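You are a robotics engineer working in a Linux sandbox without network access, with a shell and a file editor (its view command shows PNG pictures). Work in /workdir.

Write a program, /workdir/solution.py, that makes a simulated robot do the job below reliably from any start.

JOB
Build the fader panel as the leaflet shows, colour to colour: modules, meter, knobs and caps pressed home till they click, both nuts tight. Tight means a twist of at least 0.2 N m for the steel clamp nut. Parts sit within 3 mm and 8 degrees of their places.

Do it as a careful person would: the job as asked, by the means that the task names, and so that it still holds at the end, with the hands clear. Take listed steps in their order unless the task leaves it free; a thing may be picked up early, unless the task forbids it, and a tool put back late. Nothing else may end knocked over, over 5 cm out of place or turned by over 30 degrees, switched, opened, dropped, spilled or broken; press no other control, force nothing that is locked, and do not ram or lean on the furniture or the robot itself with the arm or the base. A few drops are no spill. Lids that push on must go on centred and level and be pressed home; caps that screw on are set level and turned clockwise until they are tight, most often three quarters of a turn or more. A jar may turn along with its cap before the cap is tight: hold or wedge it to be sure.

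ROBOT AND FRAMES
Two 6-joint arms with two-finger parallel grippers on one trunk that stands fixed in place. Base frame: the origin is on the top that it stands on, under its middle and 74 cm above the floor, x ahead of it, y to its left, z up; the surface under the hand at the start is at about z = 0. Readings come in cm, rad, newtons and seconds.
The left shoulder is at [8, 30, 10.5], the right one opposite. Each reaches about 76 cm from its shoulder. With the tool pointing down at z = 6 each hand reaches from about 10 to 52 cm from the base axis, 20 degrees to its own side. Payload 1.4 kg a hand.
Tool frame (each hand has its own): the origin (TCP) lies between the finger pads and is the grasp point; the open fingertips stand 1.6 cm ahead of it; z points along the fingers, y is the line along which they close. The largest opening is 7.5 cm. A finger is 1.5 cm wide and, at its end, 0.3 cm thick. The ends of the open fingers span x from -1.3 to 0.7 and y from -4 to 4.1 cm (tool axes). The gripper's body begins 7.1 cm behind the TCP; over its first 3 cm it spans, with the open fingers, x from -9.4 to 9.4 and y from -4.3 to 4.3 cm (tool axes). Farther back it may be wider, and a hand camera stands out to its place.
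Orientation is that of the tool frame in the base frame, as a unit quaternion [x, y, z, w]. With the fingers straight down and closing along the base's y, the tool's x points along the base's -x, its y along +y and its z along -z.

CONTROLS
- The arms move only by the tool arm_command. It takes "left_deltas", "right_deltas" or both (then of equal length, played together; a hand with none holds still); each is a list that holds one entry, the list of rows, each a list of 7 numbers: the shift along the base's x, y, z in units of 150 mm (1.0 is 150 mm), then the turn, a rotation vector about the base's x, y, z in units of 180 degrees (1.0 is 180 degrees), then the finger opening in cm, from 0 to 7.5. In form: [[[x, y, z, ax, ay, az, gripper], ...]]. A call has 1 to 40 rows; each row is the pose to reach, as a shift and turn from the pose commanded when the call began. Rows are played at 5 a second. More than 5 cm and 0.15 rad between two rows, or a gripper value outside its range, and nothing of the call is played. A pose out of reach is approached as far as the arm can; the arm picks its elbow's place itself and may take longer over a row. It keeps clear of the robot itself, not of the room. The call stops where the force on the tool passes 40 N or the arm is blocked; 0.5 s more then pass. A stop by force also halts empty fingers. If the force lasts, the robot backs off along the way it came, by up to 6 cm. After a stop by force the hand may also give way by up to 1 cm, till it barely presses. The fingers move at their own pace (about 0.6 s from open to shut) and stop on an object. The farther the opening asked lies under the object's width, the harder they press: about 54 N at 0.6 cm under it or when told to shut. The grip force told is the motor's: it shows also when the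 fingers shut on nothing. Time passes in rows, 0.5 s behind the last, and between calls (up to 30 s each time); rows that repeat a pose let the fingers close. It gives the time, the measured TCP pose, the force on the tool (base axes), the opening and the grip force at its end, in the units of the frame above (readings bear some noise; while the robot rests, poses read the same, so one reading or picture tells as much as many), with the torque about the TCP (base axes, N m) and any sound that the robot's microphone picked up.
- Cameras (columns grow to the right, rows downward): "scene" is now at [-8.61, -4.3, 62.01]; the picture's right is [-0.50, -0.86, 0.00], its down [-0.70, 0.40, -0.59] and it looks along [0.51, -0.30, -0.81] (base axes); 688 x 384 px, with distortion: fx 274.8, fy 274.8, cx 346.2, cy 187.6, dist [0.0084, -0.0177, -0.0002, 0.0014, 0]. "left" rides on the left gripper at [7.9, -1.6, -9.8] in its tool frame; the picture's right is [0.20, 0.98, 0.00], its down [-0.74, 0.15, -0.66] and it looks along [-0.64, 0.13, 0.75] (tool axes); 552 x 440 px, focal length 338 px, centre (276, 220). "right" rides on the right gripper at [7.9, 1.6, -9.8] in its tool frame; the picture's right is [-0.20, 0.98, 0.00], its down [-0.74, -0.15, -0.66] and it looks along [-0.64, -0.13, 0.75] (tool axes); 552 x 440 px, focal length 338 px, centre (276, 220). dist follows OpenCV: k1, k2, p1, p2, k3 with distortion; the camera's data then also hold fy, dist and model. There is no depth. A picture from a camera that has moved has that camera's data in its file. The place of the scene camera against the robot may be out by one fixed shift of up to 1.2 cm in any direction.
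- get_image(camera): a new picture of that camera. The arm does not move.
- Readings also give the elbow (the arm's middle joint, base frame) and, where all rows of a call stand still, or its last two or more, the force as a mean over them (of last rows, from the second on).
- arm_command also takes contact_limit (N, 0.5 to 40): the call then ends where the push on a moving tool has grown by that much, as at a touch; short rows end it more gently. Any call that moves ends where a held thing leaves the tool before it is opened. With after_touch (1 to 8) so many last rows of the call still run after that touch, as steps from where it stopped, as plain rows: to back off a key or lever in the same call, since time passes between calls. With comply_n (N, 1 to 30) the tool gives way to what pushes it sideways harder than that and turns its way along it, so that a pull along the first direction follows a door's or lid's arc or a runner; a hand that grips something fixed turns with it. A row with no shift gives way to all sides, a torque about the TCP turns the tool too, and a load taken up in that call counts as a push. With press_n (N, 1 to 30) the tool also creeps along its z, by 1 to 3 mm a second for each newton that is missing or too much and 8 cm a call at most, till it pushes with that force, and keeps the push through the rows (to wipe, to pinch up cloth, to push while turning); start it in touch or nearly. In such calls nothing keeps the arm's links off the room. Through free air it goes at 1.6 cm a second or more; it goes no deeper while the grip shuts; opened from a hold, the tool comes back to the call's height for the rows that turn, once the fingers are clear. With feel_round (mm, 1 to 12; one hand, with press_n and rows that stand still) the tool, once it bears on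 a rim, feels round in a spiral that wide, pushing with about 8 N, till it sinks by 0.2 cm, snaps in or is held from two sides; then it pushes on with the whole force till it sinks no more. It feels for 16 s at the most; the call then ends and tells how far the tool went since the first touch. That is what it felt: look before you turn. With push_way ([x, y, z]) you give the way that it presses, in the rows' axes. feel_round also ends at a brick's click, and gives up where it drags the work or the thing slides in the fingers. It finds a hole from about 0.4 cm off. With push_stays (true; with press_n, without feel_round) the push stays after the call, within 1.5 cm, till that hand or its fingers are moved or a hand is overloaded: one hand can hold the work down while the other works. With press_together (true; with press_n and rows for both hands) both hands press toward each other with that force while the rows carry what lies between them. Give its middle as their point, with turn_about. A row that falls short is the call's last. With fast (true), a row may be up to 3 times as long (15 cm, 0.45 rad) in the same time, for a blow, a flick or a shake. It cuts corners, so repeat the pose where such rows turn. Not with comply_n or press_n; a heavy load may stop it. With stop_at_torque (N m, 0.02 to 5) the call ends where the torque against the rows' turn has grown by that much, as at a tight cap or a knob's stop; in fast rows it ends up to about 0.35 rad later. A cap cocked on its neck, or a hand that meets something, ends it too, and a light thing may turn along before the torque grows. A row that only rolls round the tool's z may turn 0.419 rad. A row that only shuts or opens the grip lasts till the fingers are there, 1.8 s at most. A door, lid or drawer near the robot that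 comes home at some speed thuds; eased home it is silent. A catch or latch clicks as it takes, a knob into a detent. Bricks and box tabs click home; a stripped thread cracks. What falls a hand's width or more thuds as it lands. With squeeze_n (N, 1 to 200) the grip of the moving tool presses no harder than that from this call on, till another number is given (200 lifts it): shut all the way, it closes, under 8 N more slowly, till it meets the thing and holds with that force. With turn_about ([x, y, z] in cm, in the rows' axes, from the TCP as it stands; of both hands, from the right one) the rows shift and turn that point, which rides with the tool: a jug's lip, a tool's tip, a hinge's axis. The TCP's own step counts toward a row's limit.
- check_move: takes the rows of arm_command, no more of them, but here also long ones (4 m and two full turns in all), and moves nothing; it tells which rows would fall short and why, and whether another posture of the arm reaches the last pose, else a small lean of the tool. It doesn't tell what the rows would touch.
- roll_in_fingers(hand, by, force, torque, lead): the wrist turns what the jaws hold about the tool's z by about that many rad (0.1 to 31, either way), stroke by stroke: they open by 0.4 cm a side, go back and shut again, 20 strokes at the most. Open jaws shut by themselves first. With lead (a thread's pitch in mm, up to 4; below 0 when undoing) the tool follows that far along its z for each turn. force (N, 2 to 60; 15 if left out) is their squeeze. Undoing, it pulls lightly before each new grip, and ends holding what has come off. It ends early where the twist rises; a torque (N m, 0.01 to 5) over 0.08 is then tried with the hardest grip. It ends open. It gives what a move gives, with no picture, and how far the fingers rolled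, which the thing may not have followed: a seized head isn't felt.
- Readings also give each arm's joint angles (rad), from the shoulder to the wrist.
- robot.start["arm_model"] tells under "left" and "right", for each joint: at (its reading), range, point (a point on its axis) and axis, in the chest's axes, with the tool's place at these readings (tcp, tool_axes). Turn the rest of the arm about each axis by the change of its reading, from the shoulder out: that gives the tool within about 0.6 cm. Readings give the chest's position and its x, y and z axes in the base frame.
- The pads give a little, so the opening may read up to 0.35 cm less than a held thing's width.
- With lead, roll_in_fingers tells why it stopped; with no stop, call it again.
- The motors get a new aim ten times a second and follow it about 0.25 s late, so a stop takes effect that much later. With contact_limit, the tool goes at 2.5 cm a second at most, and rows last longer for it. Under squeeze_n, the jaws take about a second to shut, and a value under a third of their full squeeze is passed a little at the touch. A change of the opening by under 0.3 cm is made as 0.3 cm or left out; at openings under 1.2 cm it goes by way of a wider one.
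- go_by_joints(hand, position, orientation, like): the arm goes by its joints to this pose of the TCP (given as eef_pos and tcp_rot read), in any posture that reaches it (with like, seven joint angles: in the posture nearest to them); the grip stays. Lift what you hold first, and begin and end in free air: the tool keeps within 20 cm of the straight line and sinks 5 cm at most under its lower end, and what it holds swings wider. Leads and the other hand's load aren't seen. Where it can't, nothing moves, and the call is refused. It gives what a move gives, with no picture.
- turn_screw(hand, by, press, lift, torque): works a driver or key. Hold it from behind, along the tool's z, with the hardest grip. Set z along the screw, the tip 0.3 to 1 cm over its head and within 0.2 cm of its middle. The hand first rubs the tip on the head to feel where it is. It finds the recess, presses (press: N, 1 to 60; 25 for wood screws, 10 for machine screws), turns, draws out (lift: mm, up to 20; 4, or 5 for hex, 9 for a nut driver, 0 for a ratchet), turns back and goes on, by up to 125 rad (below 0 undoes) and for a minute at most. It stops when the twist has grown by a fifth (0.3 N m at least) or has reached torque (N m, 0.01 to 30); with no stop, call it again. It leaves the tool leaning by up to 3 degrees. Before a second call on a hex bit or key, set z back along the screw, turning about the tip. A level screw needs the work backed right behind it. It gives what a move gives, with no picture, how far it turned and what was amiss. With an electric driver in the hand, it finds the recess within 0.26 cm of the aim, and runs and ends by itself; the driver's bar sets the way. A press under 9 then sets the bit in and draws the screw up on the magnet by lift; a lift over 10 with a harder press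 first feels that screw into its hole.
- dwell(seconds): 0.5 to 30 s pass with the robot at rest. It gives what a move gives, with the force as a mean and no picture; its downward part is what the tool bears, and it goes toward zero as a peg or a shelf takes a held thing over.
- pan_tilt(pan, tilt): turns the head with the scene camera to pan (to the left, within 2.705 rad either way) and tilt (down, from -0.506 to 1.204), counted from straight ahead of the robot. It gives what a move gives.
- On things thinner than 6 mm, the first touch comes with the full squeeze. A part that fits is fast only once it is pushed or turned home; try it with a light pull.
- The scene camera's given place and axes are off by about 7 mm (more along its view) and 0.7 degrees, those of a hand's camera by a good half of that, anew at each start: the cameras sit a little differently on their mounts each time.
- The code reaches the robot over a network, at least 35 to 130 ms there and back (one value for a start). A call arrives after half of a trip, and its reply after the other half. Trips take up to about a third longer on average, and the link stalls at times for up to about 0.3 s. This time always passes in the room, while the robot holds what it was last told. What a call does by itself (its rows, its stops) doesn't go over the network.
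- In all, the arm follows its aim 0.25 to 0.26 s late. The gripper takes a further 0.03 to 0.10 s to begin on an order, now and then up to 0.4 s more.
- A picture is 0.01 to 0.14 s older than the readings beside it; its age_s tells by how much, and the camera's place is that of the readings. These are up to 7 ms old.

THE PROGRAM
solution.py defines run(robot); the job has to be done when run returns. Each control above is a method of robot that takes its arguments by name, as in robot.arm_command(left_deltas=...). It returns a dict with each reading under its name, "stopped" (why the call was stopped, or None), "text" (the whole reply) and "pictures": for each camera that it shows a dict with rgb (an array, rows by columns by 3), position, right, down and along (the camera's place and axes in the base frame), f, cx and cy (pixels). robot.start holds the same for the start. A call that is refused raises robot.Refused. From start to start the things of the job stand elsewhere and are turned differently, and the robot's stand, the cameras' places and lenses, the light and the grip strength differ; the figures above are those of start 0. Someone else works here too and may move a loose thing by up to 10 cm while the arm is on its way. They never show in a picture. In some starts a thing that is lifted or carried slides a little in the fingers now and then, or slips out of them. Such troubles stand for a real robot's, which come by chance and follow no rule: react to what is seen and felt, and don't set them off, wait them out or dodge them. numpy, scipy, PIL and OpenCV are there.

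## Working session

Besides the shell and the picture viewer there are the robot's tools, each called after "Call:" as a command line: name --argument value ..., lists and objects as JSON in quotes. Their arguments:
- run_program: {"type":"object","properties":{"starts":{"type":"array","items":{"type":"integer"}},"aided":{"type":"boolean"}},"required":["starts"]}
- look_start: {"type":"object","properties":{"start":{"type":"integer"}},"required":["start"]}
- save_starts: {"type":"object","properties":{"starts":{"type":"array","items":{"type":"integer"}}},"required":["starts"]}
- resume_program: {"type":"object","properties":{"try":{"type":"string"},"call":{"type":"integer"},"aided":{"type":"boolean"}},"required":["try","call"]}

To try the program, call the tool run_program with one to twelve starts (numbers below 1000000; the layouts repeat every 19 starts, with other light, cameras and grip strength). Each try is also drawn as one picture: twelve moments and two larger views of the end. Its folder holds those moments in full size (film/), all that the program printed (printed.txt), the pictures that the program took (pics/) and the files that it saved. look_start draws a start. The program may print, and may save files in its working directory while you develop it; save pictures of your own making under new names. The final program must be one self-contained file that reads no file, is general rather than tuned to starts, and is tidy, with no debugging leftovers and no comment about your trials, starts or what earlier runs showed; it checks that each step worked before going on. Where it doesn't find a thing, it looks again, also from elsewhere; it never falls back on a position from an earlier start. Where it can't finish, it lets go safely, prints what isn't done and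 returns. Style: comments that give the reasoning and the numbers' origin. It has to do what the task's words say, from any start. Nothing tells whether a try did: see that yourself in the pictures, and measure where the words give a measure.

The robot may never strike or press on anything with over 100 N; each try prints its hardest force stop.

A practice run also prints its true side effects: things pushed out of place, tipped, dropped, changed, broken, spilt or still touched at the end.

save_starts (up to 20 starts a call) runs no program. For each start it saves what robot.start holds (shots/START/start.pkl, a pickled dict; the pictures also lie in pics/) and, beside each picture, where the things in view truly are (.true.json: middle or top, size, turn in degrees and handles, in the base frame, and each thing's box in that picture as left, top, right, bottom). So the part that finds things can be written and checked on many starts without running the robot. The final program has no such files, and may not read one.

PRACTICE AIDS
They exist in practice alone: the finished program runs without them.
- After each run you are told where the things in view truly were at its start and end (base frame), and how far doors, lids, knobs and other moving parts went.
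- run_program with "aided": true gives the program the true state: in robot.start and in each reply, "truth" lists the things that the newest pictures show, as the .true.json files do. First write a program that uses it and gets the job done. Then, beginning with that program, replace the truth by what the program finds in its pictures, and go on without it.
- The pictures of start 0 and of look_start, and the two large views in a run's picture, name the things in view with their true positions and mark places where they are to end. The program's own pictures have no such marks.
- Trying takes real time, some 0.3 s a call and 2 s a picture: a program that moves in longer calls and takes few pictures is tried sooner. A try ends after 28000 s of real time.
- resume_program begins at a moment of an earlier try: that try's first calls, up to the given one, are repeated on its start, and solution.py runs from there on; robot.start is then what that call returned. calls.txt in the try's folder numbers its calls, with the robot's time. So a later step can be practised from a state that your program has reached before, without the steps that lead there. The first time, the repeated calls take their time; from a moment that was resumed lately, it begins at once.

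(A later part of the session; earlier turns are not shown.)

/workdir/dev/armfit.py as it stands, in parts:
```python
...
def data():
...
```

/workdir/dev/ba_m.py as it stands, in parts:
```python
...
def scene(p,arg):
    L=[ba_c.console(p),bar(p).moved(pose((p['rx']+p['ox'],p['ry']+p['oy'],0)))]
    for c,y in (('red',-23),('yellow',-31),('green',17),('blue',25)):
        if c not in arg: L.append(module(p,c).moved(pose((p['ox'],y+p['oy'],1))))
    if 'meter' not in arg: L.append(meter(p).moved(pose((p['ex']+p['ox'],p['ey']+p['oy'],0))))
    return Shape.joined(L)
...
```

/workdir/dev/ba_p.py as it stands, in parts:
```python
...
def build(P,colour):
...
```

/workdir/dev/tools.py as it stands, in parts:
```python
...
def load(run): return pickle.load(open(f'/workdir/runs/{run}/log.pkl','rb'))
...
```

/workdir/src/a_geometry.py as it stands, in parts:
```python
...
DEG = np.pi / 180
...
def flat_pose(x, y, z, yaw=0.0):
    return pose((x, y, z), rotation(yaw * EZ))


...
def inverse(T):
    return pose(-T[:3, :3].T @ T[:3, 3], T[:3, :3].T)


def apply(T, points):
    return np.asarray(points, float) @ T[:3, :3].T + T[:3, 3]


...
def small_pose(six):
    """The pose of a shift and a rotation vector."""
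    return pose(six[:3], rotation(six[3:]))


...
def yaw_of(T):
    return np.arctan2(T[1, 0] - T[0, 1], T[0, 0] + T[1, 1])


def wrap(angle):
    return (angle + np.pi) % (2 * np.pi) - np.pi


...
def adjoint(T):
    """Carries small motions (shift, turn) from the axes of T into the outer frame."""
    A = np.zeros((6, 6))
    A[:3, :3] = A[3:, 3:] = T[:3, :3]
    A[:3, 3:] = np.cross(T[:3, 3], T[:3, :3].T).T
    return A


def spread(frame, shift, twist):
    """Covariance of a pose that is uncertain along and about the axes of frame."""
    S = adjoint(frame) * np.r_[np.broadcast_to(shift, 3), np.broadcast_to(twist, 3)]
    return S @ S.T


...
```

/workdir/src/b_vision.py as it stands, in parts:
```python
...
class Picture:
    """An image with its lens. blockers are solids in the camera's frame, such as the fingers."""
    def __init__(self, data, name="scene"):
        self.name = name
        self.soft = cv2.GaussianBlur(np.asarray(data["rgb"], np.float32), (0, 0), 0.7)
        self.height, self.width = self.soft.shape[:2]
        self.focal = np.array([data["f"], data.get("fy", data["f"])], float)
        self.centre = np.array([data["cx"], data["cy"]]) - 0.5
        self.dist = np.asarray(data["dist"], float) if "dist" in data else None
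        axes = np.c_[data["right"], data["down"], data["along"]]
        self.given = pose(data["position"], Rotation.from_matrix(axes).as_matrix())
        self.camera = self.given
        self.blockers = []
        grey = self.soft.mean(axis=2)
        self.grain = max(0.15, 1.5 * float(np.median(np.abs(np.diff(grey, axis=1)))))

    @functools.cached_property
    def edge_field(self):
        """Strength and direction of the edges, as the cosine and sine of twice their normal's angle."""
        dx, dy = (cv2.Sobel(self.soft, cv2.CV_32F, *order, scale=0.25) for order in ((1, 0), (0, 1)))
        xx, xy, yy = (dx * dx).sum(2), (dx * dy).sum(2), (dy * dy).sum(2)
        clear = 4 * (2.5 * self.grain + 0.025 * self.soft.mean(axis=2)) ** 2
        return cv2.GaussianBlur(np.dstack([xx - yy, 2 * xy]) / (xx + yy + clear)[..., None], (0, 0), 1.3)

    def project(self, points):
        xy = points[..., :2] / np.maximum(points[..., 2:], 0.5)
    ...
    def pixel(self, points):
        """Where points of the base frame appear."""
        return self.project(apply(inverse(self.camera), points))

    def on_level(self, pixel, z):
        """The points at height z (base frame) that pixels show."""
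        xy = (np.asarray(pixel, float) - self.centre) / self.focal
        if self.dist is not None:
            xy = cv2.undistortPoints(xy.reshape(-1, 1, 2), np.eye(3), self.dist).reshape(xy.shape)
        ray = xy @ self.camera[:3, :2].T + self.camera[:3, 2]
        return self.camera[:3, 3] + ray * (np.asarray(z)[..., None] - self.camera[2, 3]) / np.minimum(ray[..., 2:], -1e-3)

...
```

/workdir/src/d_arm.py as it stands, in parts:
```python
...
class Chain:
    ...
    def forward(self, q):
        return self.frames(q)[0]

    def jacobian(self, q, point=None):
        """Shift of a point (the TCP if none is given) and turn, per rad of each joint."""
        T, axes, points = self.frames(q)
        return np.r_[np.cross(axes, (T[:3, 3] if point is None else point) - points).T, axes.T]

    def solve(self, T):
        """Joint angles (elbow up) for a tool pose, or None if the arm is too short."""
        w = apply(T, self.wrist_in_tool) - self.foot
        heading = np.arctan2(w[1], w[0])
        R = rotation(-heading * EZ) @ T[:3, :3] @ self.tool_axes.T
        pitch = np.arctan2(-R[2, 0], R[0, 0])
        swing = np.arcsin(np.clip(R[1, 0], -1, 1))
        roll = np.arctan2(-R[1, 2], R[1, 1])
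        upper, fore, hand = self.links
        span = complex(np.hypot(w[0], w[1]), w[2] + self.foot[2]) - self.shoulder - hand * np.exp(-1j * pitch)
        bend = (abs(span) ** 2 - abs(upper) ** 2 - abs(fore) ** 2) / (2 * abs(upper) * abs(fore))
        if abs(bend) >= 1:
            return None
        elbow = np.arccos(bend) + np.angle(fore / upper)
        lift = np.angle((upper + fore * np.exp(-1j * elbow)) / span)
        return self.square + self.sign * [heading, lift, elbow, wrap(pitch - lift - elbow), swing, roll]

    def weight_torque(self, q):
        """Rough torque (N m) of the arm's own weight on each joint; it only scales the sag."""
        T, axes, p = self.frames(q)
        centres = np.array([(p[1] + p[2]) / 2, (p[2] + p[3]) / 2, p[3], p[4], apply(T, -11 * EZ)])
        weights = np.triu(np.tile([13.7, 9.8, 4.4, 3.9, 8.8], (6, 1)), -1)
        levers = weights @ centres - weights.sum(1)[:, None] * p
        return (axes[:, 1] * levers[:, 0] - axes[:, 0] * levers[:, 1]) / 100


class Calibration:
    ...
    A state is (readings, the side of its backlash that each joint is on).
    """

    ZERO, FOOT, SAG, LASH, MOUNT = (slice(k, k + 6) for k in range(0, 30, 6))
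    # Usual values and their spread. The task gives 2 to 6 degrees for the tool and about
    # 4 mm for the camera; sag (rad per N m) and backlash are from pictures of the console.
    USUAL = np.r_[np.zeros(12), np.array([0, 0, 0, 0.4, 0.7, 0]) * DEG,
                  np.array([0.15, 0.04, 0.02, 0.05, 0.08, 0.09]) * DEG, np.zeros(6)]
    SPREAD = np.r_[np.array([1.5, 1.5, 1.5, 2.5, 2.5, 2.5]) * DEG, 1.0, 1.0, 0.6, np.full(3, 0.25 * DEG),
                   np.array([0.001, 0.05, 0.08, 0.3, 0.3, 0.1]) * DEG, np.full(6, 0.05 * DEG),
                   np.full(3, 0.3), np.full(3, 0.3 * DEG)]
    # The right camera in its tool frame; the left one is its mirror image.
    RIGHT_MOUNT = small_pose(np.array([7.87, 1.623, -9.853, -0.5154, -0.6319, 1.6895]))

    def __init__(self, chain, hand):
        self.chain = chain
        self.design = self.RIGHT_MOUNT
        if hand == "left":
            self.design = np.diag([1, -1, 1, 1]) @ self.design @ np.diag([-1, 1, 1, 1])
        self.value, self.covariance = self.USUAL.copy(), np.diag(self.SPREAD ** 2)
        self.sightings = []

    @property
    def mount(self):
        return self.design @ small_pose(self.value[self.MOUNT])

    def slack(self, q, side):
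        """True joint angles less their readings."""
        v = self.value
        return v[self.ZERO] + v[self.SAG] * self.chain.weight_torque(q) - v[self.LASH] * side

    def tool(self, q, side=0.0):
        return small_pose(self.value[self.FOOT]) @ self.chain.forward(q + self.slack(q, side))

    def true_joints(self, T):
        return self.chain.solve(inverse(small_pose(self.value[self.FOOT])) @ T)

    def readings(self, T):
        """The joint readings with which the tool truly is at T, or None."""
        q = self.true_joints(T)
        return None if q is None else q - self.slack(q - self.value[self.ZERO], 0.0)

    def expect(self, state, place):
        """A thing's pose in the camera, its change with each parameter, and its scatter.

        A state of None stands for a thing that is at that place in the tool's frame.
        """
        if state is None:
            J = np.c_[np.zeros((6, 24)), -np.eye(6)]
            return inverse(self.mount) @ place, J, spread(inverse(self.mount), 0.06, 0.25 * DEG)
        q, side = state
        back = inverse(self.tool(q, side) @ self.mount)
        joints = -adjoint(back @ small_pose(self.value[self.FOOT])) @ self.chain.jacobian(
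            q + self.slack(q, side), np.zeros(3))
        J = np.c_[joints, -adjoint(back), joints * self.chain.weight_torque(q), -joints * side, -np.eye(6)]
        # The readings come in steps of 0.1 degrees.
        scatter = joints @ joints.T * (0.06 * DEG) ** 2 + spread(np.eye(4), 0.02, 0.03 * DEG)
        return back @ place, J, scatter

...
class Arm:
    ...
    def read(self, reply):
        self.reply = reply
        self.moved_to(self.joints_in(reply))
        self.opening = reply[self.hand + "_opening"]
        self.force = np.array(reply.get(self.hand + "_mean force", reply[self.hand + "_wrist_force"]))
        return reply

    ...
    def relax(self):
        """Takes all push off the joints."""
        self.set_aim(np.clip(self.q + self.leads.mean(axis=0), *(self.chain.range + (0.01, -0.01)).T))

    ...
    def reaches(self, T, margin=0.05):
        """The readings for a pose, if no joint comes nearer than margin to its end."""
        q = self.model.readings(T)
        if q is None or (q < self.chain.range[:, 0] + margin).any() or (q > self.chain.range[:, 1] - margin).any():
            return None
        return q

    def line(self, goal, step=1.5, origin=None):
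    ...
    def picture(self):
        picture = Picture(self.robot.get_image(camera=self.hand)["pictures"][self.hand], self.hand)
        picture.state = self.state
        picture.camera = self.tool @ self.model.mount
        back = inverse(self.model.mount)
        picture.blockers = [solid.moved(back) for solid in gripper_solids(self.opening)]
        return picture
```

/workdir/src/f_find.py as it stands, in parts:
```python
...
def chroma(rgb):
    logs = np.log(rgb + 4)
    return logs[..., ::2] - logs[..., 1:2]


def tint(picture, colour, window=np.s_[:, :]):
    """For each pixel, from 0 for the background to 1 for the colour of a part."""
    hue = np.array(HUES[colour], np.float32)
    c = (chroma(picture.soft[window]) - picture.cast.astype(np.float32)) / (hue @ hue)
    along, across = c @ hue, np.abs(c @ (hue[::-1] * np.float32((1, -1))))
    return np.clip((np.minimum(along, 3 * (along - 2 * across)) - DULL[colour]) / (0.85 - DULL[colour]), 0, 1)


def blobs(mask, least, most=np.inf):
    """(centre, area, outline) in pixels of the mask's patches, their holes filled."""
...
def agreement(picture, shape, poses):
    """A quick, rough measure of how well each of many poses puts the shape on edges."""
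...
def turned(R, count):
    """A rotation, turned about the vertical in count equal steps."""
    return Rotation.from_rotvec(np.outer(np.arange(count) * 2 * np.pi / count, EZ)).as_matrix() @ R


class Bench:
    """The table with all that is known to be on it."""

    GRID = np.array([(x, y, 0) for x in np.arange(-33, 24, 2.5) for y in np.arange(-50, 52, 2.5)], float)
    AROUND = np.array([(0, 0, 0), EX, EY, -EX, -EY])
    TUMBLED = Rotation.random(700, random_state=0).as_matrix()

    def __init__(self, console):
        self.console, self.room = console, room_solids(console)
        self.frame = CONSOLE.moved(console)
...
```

View /workdir/start0/pics/000_scene.png

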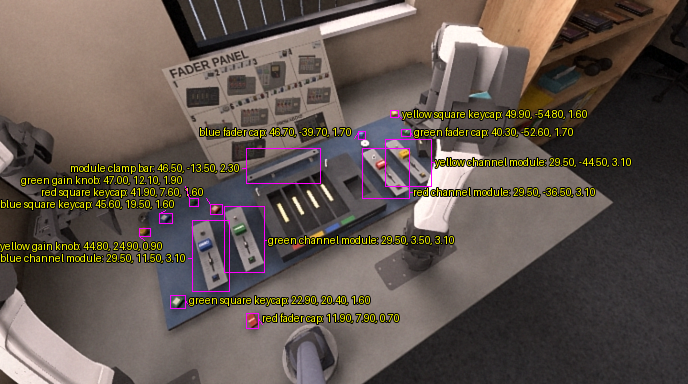

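```bash
cd /workdir
python3 - <<'E'
import re
p='src/d_arm.py'; s=open(p).read()
a=s.index('    def solve(self, T):'); b=s.index('    def weight_torque')
s=s[:a]+'''    def solve(self, T):
        """Joint angles (elbow up) for a tool pose or an array of them; NaN where the arm is too short."""
        x, y, z = np.moveaxis(T[..., :3, :3] @ self.wrist_in_tool + T[..., :3, 3] - self.foot * (1, 1, 0), -1, 0)
        heading = np.arctan2(y, x)
        R = np.moveaxis(T[..., :3, :3] @ self.tool_axes.T, (-2, -1), (0, 1))
        out = np.cos(heading) * R[0] + np.sin(heading) * R[1]
        across = np.cos(heading) * R[1] - np.sin(heading) * R[0]
        pitch = np.arctan2(-R[2, 0], out[0])
        swing = np.arcsin(np.clip(across[0], -1, 1))
        roll = np.arctan2(-across[2], across[1])
        upper, fore, hand = self.links
        span = np.hypot(x, y) + 1j * z - self.shoulder - hand * np.exp(-1j * pitch)
        bend = (abs(span) ** 2 - abs(upper) ** 2 - abs(fore) ** 2) / (2 * abs(upper) * abs(fore))
        elbow = np.arccos(np.clip(bend, -1, 1)) + np.angle(fore / upper)
        lift = np.angle((upper + fore * np.exp(-1j * elbow)) / span)
        angles = np.stack([heading, lift, elbow, wrap(pitch - lift - elbow), swing, roll], axis=-1)
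        return np.where(np.abs(bend)[..., None] < 1, self.square + self.sign * angles, np.nan)

    def leeway(self, q):
        """How near (rad) the joints come to their ends; below 0 where they can't get there."""
        return np.nan_to_num(np.minimum(q - self.range[:, 0], self.range[:, 1] - q).min(axis=-1), nan=-1)

    def within(self, q, margin):
        return np.clip(q, self.range[:, 0] + margin, self.range[:, 1] - margin)

'''+s[b:]
a=s.index('    def tool(self, q, side=0.0):'); b=s.index('    def expect(')
s=s[:a]+'''    @property
    def base(self):
        return self.drift @ small_pose(self.value[self.FOOT])

    def tool(self, q, side=0.0):
        return self.base @ self.chain.forward(q + self.slack(q, side))

    def rough_readings(self, poses):
        """The joint readings for many poses at once, the sag left out."""
        return self.chain.solve(inverse(self.base) @ poses) - self.value[self.ZERO]

    def readings(self, T):
        """The joint readings with which the tool truly is at T, or None."""
        q = self.rough_readings(T)
        return None if np.isnan(q[0]) else q - self.value[self.SAG] * self.chain.weight_torque(q)

'''+s[b:]
s=s.replace('''        self.sightings = []

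''','''        self.sightings = []
        self.drift = np.eye(4)  # what the last picture showed beyond the model; it holds only near there

''')
s=s.replace('''-adjoint(back @ small_pose(self.value[self.FOOT])) @ self.chain.jacobian(
            q + self.slack(q, side), np.zeros(3))''','''-adjoint(back @ self.base) @ self.chain.jacobian(q + self.slack(q, side), np.zeros(3))''')
s=s.replace('''1.0, 1.0, 0.6, np.full(3, 0.25 * DEG),''','''1.3, 1.3, 0.6, np.array([0.25, 0.25, 0.8]) * DEG,''')
s=s.replace('''np.clip(self.q + self.leads.mean(axis=0), *(self.chain.range + (0.01, -0.01)).T)''','''self.chain.within(self.q + self.leads.mean(axis=0), 0.01)''')
s=s.replace('''        if q is None or (q < self.chain.range[:, 0] + margin).any() or (q > self.chain.range[:, 1] - margin).any():
            return None
        return q
''','''        return None if q is None or self.chain.leeway(q) < margin else q
''')
open(p,'w').write(s)
p='src/b_vision.py'; s=open(p).read()
s=s.replace('''        self.name = name
        self.soft = cv2.GaussianBlur(np.asarray(data["rgb"], np.float32), (0, 0), 0.7)
        self.height, self.width = self.soft.shape[:2]
''','''        self.name, self.rgb = name, np.asarray(data["rgb"], np.uint8)
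        self.height, self.width = self.rgb.shape[:2]
''')
s=s.replace('''    @functools.cached_property
    def edge_field(self):''','''    @property
    @functools.lru_cache(maxsize=3)
    def soft(self):
        return cv2.GaussianBlur(self.rgb.astype(np.float32), (0, 0), 0.7)

    @property
    @functools.lru_cache(maxsize=1)
    def edge_field(self):''')
open(p,'w').write(s)
E
python3 - <<'E'
import pickle,numpy as np
s=pickle.load(open('/workdir/shots/0/start.pkl','rb')); print(s.keys()); print(s['pictures']['scene']['rgb'].dtype); print(s['arm_model']['right']['range'], s['arm_model']['left']['range'])
D=pickle.load(open('/workdir/runs/014_start6/things.pkl','rb'))
for t in D['things']: print(t)
E
```

```text
dict_keys(['stopped', 'text', 'time_s', 'left_eef_pos', 'left_tcp_rot', 'left_wrist_force', 'left_wrist_torque', 'left_opening', 'left_gripper_force', 'left_joint angles', 'left_elbow', 'right_eef_pos', 'right_tcp_rot', 'right_wrist_force', 'right_wrist_torque', 'right_opening', 'right_gripper_force', 'right_joint angles', 'right_elbow', 'chest position', 'chest axes', 'head pan, tilt', 'pictures', 'arm_model'])
uint8
[[-2.58309, 3.01942], [-1.53589, 2.05949], [0.0, 0.0], [0.03491, 3.05433], [-1.53589, 1.53589], [0.03491, 3.10669], [-2.05949, 2.05949]] [[-2.58309, 3.01942], [-1.53589, 2.05949], [0.0, 0.0], [0.03491, 3.05433], [-1.53589, 1.53589], [0.03491, 3.10669], [-2.05949, 2.05949]]
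{'name': 'module clamp bar', 'centre': [46.5, -13.5, 2.3], 'size': [21.6, 2.0, 0.9], 'yaw': -90.0, 'tilt': 0, 'foot_top_z': [1.8, 2.7]}
{'name': 'red channel module', 'centre': [29.5, -36.5, 3.1], 'size': [4.1, 17.2, 4.2], 'yaw': -90.0, 'tilt': 0, 'foot_top_z': [1.0, 5.2]}
{'name': 'red fader cap', 'centre': [11.4, 4.1, 0.7], 'size': [1.4, 2.4, 1.3], 'yaw': -107.0, 'tilt': 0, 'foot_top_z': [0.0, 1.3]}
{'name': 'red square keycap', 'centre': [43.5, 3.5, 1.6], 'size': [1.9, 1.9, 1.1], 'yaw': -90.0, 'tilt': 0, 'foot_top_z': [1.0, 2.1]}
{'name': 'yellow channel module', 'centre': [29.5, -44.5, 3.1], 'size': [4.1, 17.2, 4.2], 'yaw': -90.0, 'tilt': 0, 'foot_top_z': [1.0, 5.2]}
{'name': 'yellow gain knob', 'centre': [49.2, 22.3, 1.9], 'size': [1.6, 1.6, 1.7], 'yaw': -147.0, 'tilt': 0, 'foot_top_z': [1.0, 2.7]}
{'name': 'yellow fader cap', 'centre': [42.5, -39.1, 1.7], 'size': [1.4, 2.4, 1.3], 'yaw': -45.0, 'tilt': 0, 'foot_top_z': [1.0, 2.3]}
{'name': 'blue channel module', 'centre': [29.5, 11.5, 3.1], 'size': [4.1, 17.2, 4.2], 'yaw': -90.0, 'tilt': 0, 'foot_top_z': [1.0, 5.2]}
{'name': 'blue gain knob', 'centre': [16.8, -50.7, 0.8], 'size': [1.6, 1.6, 1.7], 'yaw': 92.0, 'tilt': 90, 'foot_top_z': [-0.2, 1.7]}
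{'name': 'blue square keycap', 'centre': [30.7, 27.5, 0.6], 'size': [1.9, 1.9, 1.1], 'yaw': 167.0, 'tilt': 0, 'foot_top_z': [0.0, 1.1]}
{'name': 'green channel module', 'centre': [29.5, 3.5, 3.1], 'size': [4.1, 17.2, 4.2], 'yaw': -90.0, 'tilt': 0, 'foot_top_z': [1.0, 5.2]}
{'name': 'green gain knob', 'centre': [36.9, 24.5, 0.9], 'size': [1.6, 1.6, 1.7], 'yaw': 93.0, 'tilt': 0, 'foot_top_z': [0.0, 1.7]}
{'name': 'green fader cap', 'centre': [46.1, -52.5, 1.7], 'size': [1.4, 2.4, 1.3], 'yaw': 33.0, 'tilt': 0, 'foot_top_z': [1.0, 2.3]}
{'name': 'green square keycap', 'centre': [11.4, 16.3, 0.6], 'size': [1.9, 1.9, 1.1], 'yaw': 30.0, 'tilt': 0, 'foot_top_z': [0.0, 1.1]}
{'name': 'needle meter', 'centre': [45.7, -30.5, 2.8], 'size': [5.2, 7.2, 3.5], 'yaw': -90.0, 'tilt': 0, 'foot_top_z': [1.0, 4.5]}
{'name': 'steel clamp nut', 'centre': [37.5, 33.8, 0.7], 'size': [2.6, 2.6, 1.3], 'yaw': 110.0, 'tilt': 0, 'foot_top_z': [0.0, 1.3]}
{'name': 'yellow square keycap', 'centre': [38.5, -54.1, 1.6], 'size': [1.9, 1.9, 1.1], 'yaw': -123.0, 'tilt': 0, 'foot_top_z': [1.0, 2.1]}
{'name': 'blue fader cap', 'centre': [33.2, -51.8, 1.7], 'size': [1.4, 2.4, 1.3], 'yaw': -118.0, 'tilt': 0, 'foot_top_z': [1.0, 2.3]}
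{'name': 'red gain knob', 'centre': [28.5, -52.5, 1.9], 'size': [1.6, 1.6, 1.7], 'yaw': -90.0, 'tilt': 0, 'foot_top_z': [1.0, 2.7]}
{'name': 'steel clamp nut', 'centre': [46.4, -44.3, 1.7], 'size': [2.6, 2.6, 1.3], 'yaw': -142.0, 'tilt': 0, 'foot_top_z': [1.0, 2.3]}
```

```bash
cd /workdir; python3 - <<'E'
p='src/f_find.py'; s=open(p).read()
s=s.replace('''class Bench:
    """The table with''','''def find_console(picture):
    """The console's pose from a picture of the scene camera, or None. Any blob may be one of its colour tabs."""
    picture.cast = np.median(chroma(picture.soft[picture.height // 3::4, ::4]), axis=(0, 1))
    turns, guesses = turned(np.eye(3), 120), []
    for colour in COLOURS:
        for centre, _, _ in blobs(tint(picture, colour) > 0.4, 12, 400):
            poses = np.tile(np.eye(4), (len(turns), 1, 1))
            poses[:, :3, :3] = turns
            poses[:, :3, 3] = picture.on_level(centre, DECK) - turns @ (-9.4, BAY_Y[colour], DECK)
            score = agreement(picture, CONSOLE, poses)
            guesses.append((score.max(), poses[np.argmax(score)]))
    back, fits = inverse(picture.camera), []
    for _, T in sorted(guesses, key=lambda guess: -guess[0])[:6]:
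        fits.append(Fit(picture, CONSOLE, back @ T, spread(back @ T, 0.7, np.array([0.7, 0.7, 2.5]) * DEG)))
    best = max(fits, key=lambda fit: fit.support * (fit.count > 100), default=None)
    print(sorted(round(f.support, 2) for f in fits))  # DEV
    if best is None or best.support < 0.4:
        return None
    T = picture.camera @ best.T
    return flat_pose(*picture.on_level(picture.pixel(apply(T, DECK * EZ)), DECK)[:2], 0, yaw_of(T))


class Bench:
    """The table with''')
open(p,'w').write(s)
E
cat > dev/t_console.py <<'E'
import sys,glob,pickle,json; sys.path[:0]=['/workdir/dev','/workdir/src']
from f_find import *
np.set_printoptions(precision=2,suppress=True)
for d in sorted(glob.glob('/workdir/shots/*'),key=lambda d:int(d.split('/')[-1])):
    s=pickle.load(open(d+'/start.pkl','rb')); t=json.load(open(glob.glob(d+'/pics/*scene.true.json')[0]))
    t=t if isinstance(t,list) else t['things']
    c=[x for x in t if 'bar' in x['name']][0]['centre']
    t0=time.time(); W=find_console(Picture(s['pictures']['scene']))
    print(d[14:],c,None if W is None else (W[:2,3]-(c[0]-16.5,c[1]),round(yaw_of(W)/DEG,2)),round(time.time()-t0,1))
E
python3 dev/t_console.py
```

```text
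[0.22, 0.23, 0.8, 0.8, 0.8, 0.8]
/0 [46.5, -13.5, 2.3] (array([-1.11, -1.41]), np.float64(-0.3)) 0.4
[0.16, 0.19, 0.89, 0.89, 0.89, 0.89]
/1 [46.5, -13.5, 2.3] (array([-0.67,  0.99]), np.float64(-0.37)) 0.4
[0.16, 0.26, 0.8, 0.8, 0.8, 0.8]
/2 [46.5, -13.5, 2.3] (array([-0.24, -0.9 ]), np.float64(-0.41)) 0.4
[0.19, 0.23, 0.78, 0.78, 0.79, 0.79]
/3 [46.5, -23.5, 2.3] (array([-0.75, -0.43]), np.float64(-0.56)) 0.4
[0.17, 0.21, 0.91, 0.91, 0.91, 0.91]
/4 [46.5, -8.5, 2.3] (array([-1.16, -0.64]), np.float64(0.25)) 0.4
[0.25, 0.3, 0.85, 0.85, 0.85, 0.85]
/5 [46.5, -3.5, 2.3] (array([-0.79, -0.47]), np.float64(-0.57)) 0.4
[0.16, 0.19, 0.84, 0.84, 0.84, 0.84]
/6 [46.5, -13.5, 2.3] (array([ 0.57, -1.03]), np.float64(0.43)) 0.4
[0.19, 0.24, 0.77, 0.77, 0.77, 0.77]
/7 [46.5, -13.5, 2.3] (array([ 0.2 , -0.22]), np.float64(-0.03)) 0.4
[0.08, 0.2, 0.93, 0.93, 0.93, 0.93]
/8 [46.5, -3.5, 2.3] (array([ 0.56, -0.96]), np.float64(0.24)) 0.4
[0.23, 0.34, 0.84, 0.84, 0.84, 0.84]
/9 [46.5, -13.5, 2.3] (array([-0.53, -0.8 ]), np.float64(0.23)) 0.4
[0.16, 0.26, 0.93, 0.93, 0.93, 0.93]
/10 [41.5, -8.5, 2.3] (array([-0.71, -0.14]), np.float64(1.15)) 0.4
[0.23, 0.29, 0.88, 0.88, 0.88, 0.88]
/11 [46.5, 6.5, 2.3] (array([-0.38, -0.86]), np.float64(0.06)) 0.4
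[0.19, 0.23, 0.72, 0.72, 0.72, 0.72]
/12 [46.5, -23.5, 2.3] (array([-0.28, -0.95]), np.float64(-0.5)) 0.4
[0.23, 0.28, 0.92, 0.92, 0.92, 0.92]
/13 [46.5, -13.5, 2.3] (array([-1.75,  1.21]), np.float64(0.27)) 0.4
[0.15, 0.16, 0.82, 0.82, 0.82, 0.83]
/14 [46.5, -13.5, 2.3] (array([0.69, 0.59]), np.float64(0.08)) 0.4
[0.22, 0.29, 0.94, 0.94, 0.94, 0.94]
/15 [46.5, -13.5, 2.3] (array([ 1.45, -0.69]), np.float64(-0.48)) 0.4
[0.08, 0.28, 0.85, 0.85, 0.85, 0.85]
/16 [46.5, -13.5, 2.3] (array([-0.67, -0.31]), np.float64(0.09)) 0.4
[0.21, 0.3, 0.92, 0.92, 0.92, 0.92]
/17 [46.5, -8.5, 2.3] (array([-0.39, -0.02]), np.float64(-0.07)) 0.4
[0.22, 0.25, 0.91, 0.91, 0.91, 0.91]
/18 [46.5, -13.5, 2.3] (array([0.07, 0.32]), np.float64(0.37)) 0.4
```

```bash
cd /workdir; for r in runs/01[34]_*; do echo $r; grep mount $r/dev.txt | cut -c1-170; done; tail -30 runs/010_start0/dev.txt; ls runs; ls runs/014_start6 runs/014_start6/film | head -40
```

```text
runs/013_start11
mount [-0.26  0.01  0.64] zero [ 0.02 -0.52 -0.34  1.39  0.53  1.55] foot [ 0.34  0.11 -0.75] lash [0.03 0.05 0.03 0.07 0.08 0.35]
mount [-0.48  0.14 -0.11] zero [1.11 0.45 0.61 1.27 0.85 3.41] foot [ 1.07 -0.52 -0.09] lash [0.1  0.05 0.06 0.09 0.09 0.26]
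runs/013_start3
mount [ 0.53  0.31 -0.81] zero [ 0.45 -0.02  0.31  0.98  3.28 -0.07] foot [ 0.38 -0.48 -0.4 ] lash [ 0.12  0.07 -0.01  0.05  0.09  0.03]
mount [0.26 0.14 0.26] zero [ 0.11  0.11  0.64  0.16  0.79 -1.33] foot [ 0.46  0.3  -0.27] lash [ 0.13  0.05  0.04  0.05  0.07 -0.01]
runs/014_start0
mount [-0.27 -0.14 -0.11] zero [ 0.05 -0.08  0.24  0.05  0.69 -2.1 ] foot [ 0.08 -0.14 -0.56] lash [ 0.16 -0.03  0.02  0.05  0.07  0.08]
mount [ 0.21  0.02 -0.5 ] zero [ 0.62  0.46 -0.3   4.63  1.9  -4.  ] foot [ 1.9   0.31 -1.23] lash [ 0.14  0.04 -0.01  0.1   0.04  0.02]
runs/014_start1
mount [ 0.37 -0.04 -0.31] zero [ 0.07  0.23  0.19 -0.21  1.13 -2.61] foot [-0.11 -0.26 -0.47] lash [0.16 0.04 0.02 0.04 0.1  0.04]
mount [ 0.47 -0.   -0.54] zero [ 0.5   0.33 -0.34 -0.24  1.91  1.96] foot [-0.14  0.11 -0.45] lash [ 0.16  0.05  0.03  0.05  0.05 -0.07]
runs/014_start2
mount [0.31 0.09 0.34] zero [-0.65 -0.15 -0.33  2.18 -0.85  1.71] foot [ 0.32  0.03 -0.84] lash [0.16 0.08 0.   0.04 0.1  0.  ]
mount [-0.14 -0.03  0.04] zero [ 0.45 -0.06  0.67 -2.76  2.3  -1.05] foot [-0.78  0.22  0.12] lash [ 0.21  0.06  0.02  0.05  0.09 -0.06]
runs/014_start4
mount [ 0.76 -0.15 -0.62] zero [-0.09  0.67  0.18  2.79 -1.53  2.15] foot [ 1.41  0.57 -0.62] lash [ 0.09  0.16 -0.02  0.03  0.03  0.06]
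mount [-0.43 -0.19  0.49] zero [-0.14 -0.33 -0.55 -3.32 -0.27  1.81] foot [-1.55 -0.14 -0.32] lash [ 0.16  0.09  0.1   0.03  0.04 -0.13]
runs/014_start5
mount [-0.21  0.08 -0.5 ] zero [ 0.15 -0.13 -0.16 -0.87 -0.82  6.19] foot [-0.51  0.67 -0.66] lash [0.13 0.03 0.03 0.03 0.02 0.06]
mount [-0.18 -0.2   0.24] zero [ 0.51 -0.09 -0.05  0.55  1.75 -0.01] foot [ 0.26  0.07 -0.42] lash [ 0.06  0.03 -0.03  0.06  0.07  0.03]
runs/014_start6
mount [-0.02  0.21 -0.21] zero [ 0.54 -0.63  1.27 -1.43  1.22 -2.71] foot [ 0.07 -0.27  0.14] lash [ 0.03 -0.   -0.05  0.1   0.03  0.26]
mount [-0.6   0.06  0.47] zero [ 0.28 -0.67  0.53 -0.39  1.33  3.89] foot [ 0.01 -0.07 -0.2 ] lash [ 0.1   0.06 -0.05  0.04  0.12  0.31]
hover    0.96 0.92 rel [-0.42  0.53  3.5 ] [0.53 0.7  0.34] hold [ 0.17  0.03 -0.1 ] [-0.2   0.36  0.46] F [-0.3 -0.1 -0.1]
settle True 6 [-0.01 -0.03 -0.11] [-0.14  0.07  0.1 ]
near     0.89 0.91 rel [ 0.2  -0.08  2.65] [-0.25  0.07 -0.43] hold [ 0.18  0.02 -0.12] [-0.    0.48  0.46] F [ 2.1  1.6 -0.9]
down     0.90 0.88 rel [-0.06  0.05  0.26] [ 0.38 -0.27  0.07] hold [ 0.14  0.02 -0.12] [ 0.06 -0.22  0.53] F [3.3 0.6 8.6]
press8   0.91 0.89 rel [-0.06  0.05  0.25] [ 0.51 -0.26  0.14] hold [ 0.13  0.03 -0.11] [-0.07 -0.28  0.51] F [2.79 0.38 8.48]
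press16  0.90 0.89 rel [-0.06  0.07  0.21] [ 1.08 -0.37  0.26] hold [ 0.15  0.03 -0.11] [-0.27  0.05  0.44] F [ 3.5   0.06 13.5 ]
    44 arm_command None ['heard: snap']
press25  0.93 0.89 rel [-0.    0.07  0.09] [1.66 0.12 0.24] hold [ 0.21  0.02 -0.15] [-0.36  1.44  0.42] F [ 3.16 -0.09 21.41]
relax    0.93 0.89 rel [-0.03  0.07  0.12] [1.61 0.22 0.23] hold [ 0.23  0.02 -0.18] [-0.32  1.55  0.42] F [-0.6 -0.4  1.2]
open     0.93 0.89 rel [-0.01  0.04  0.08] [0.94 0.05 0.26] hold [ 0.33 -0.1  -0.2 ] [0.53 1.66 0.4 ] F [1.11 0.66 0.56]
leads [[ -2.66 -18.95 -20.32  -9.63 -16.51  -8.61]
 [  4.54  11.35  12.51  19.36   9.08  11.19]]
view 0.9474985785603207 [ 29.43 -44.47   1.27  -0.    -0.     0.01]
view2 0.9498037481348479 [ 29.23 -44.4    1.2    0.    -0.     0.01]
settle True 2 [0.05 0.05 0.04] [0.26 0.22 0.2 ]
grip 2.54 54.1 [-0.56  0.45 -0.08]
hold 0.9045996648134644 [ 0.07 -0.01 -0.1 ] [ 0.1  -0.17  0.12]
hold 0.8671395978517306 [ 0.08 -0.01 -0.12] [ 0.27 -0.06  0.13] [ 0.4  0.  -2.6]
hover    0.92 0.95 rel [-0.25  0.66  3.49] [0.1  0.56 0.79] hold [ 0.08 -0.01 -0.11] [ 0.18 -0.1   0.15] F [ 0.5 -0.2  0.4]
settle True 5 [0.01 0.03 0.05] [-0.01 -0.21  0.1 ]
near     0.93 0.95 rel [0.1  0.14 2.8 ] [ 0.19 -0.14 -0.43] hold [ 0.08 -0.   -0.11] [ 0.12 -0.11  0.16] F [ 0.   0.6 -1.5]
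down     0.93 0.85 rel [-0.07  0.02  0.19] [0.23 0.28 0.21] hold [ 0.08  0.   -0.12] [-0.03 -0.    0.16] F [2.5 0.1 8.9]
press8   0.93 0.85 rel [-0.08  0.04  0.19] [0.37 0.35 0.25] hold [ 0.09  0.01 -0.12] [-0.15  0.02  0.16] F [2.13 0.06 8.46]
press16  0.93 0.84 rel [-0.07  0.06  0.17] [ 0.79 -0.08  0.32] hold [ 0.09  0.02 -0.13] [-0.26  0.04  0.15] F [ 2.99  0.16 13.85]
    77 arm_command None ['heard: snap']
press25  0.93 0.81 rel [-0.02  0.05  0.06] [1.19 0.21 0.34] hold [ 0.14  0.02 -0.15] [-0.41  0.93  0.12] F [ 2.8  -0.15 21.33]
relax    0.93 0.84 rel [-0.03  0.05  0.08] [1.26 0.29 0.34] hold [ 0.15  0.02 -0.17] [-0.44  1.05  0.13] F [1.7 1.4 3. ]
open     0.91 0.81 rel [-0.02  0.03  0.08] [0.86 0.04 0.35] hold [ 0.18 -0.03 -0.15] [0.2  1.02 0.15] F [0.87 0.34 0.57]
leads [[ -3.74 -23.5  -18.85  -9.92 -10.82  -7.09]
 [  5.32   8.23  15.36  18.56   8.69   6.57]]
002_start1
003_start0
004_start2
005_start0
005_start10
005_start11
005_start5
006_start13
006_start17
006_start6
007_start0
007_start5
008_start0
008_start5
009_start0
009_start5
010_start0
010_start2
011_start0
012_start11
012_start3
013_start11
013_start3
014_start0
014_start1
014_start2
014_start4
014_start5
014_start6
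runs/014_start6:
calls.txt
dev.txt
film
film.png
log.pkl
pics
printed.txt
solution.py
steps.pkl
things.pkl

runs/014_start6/film:
00_0s.png
01_11s.png
02_28s.png
03_49s.png
04_65s.png
05_77s.png
06_90s.png
07_104s.png
08_118s.png
09_154s.png
10_175s.png
11_186s.png
```

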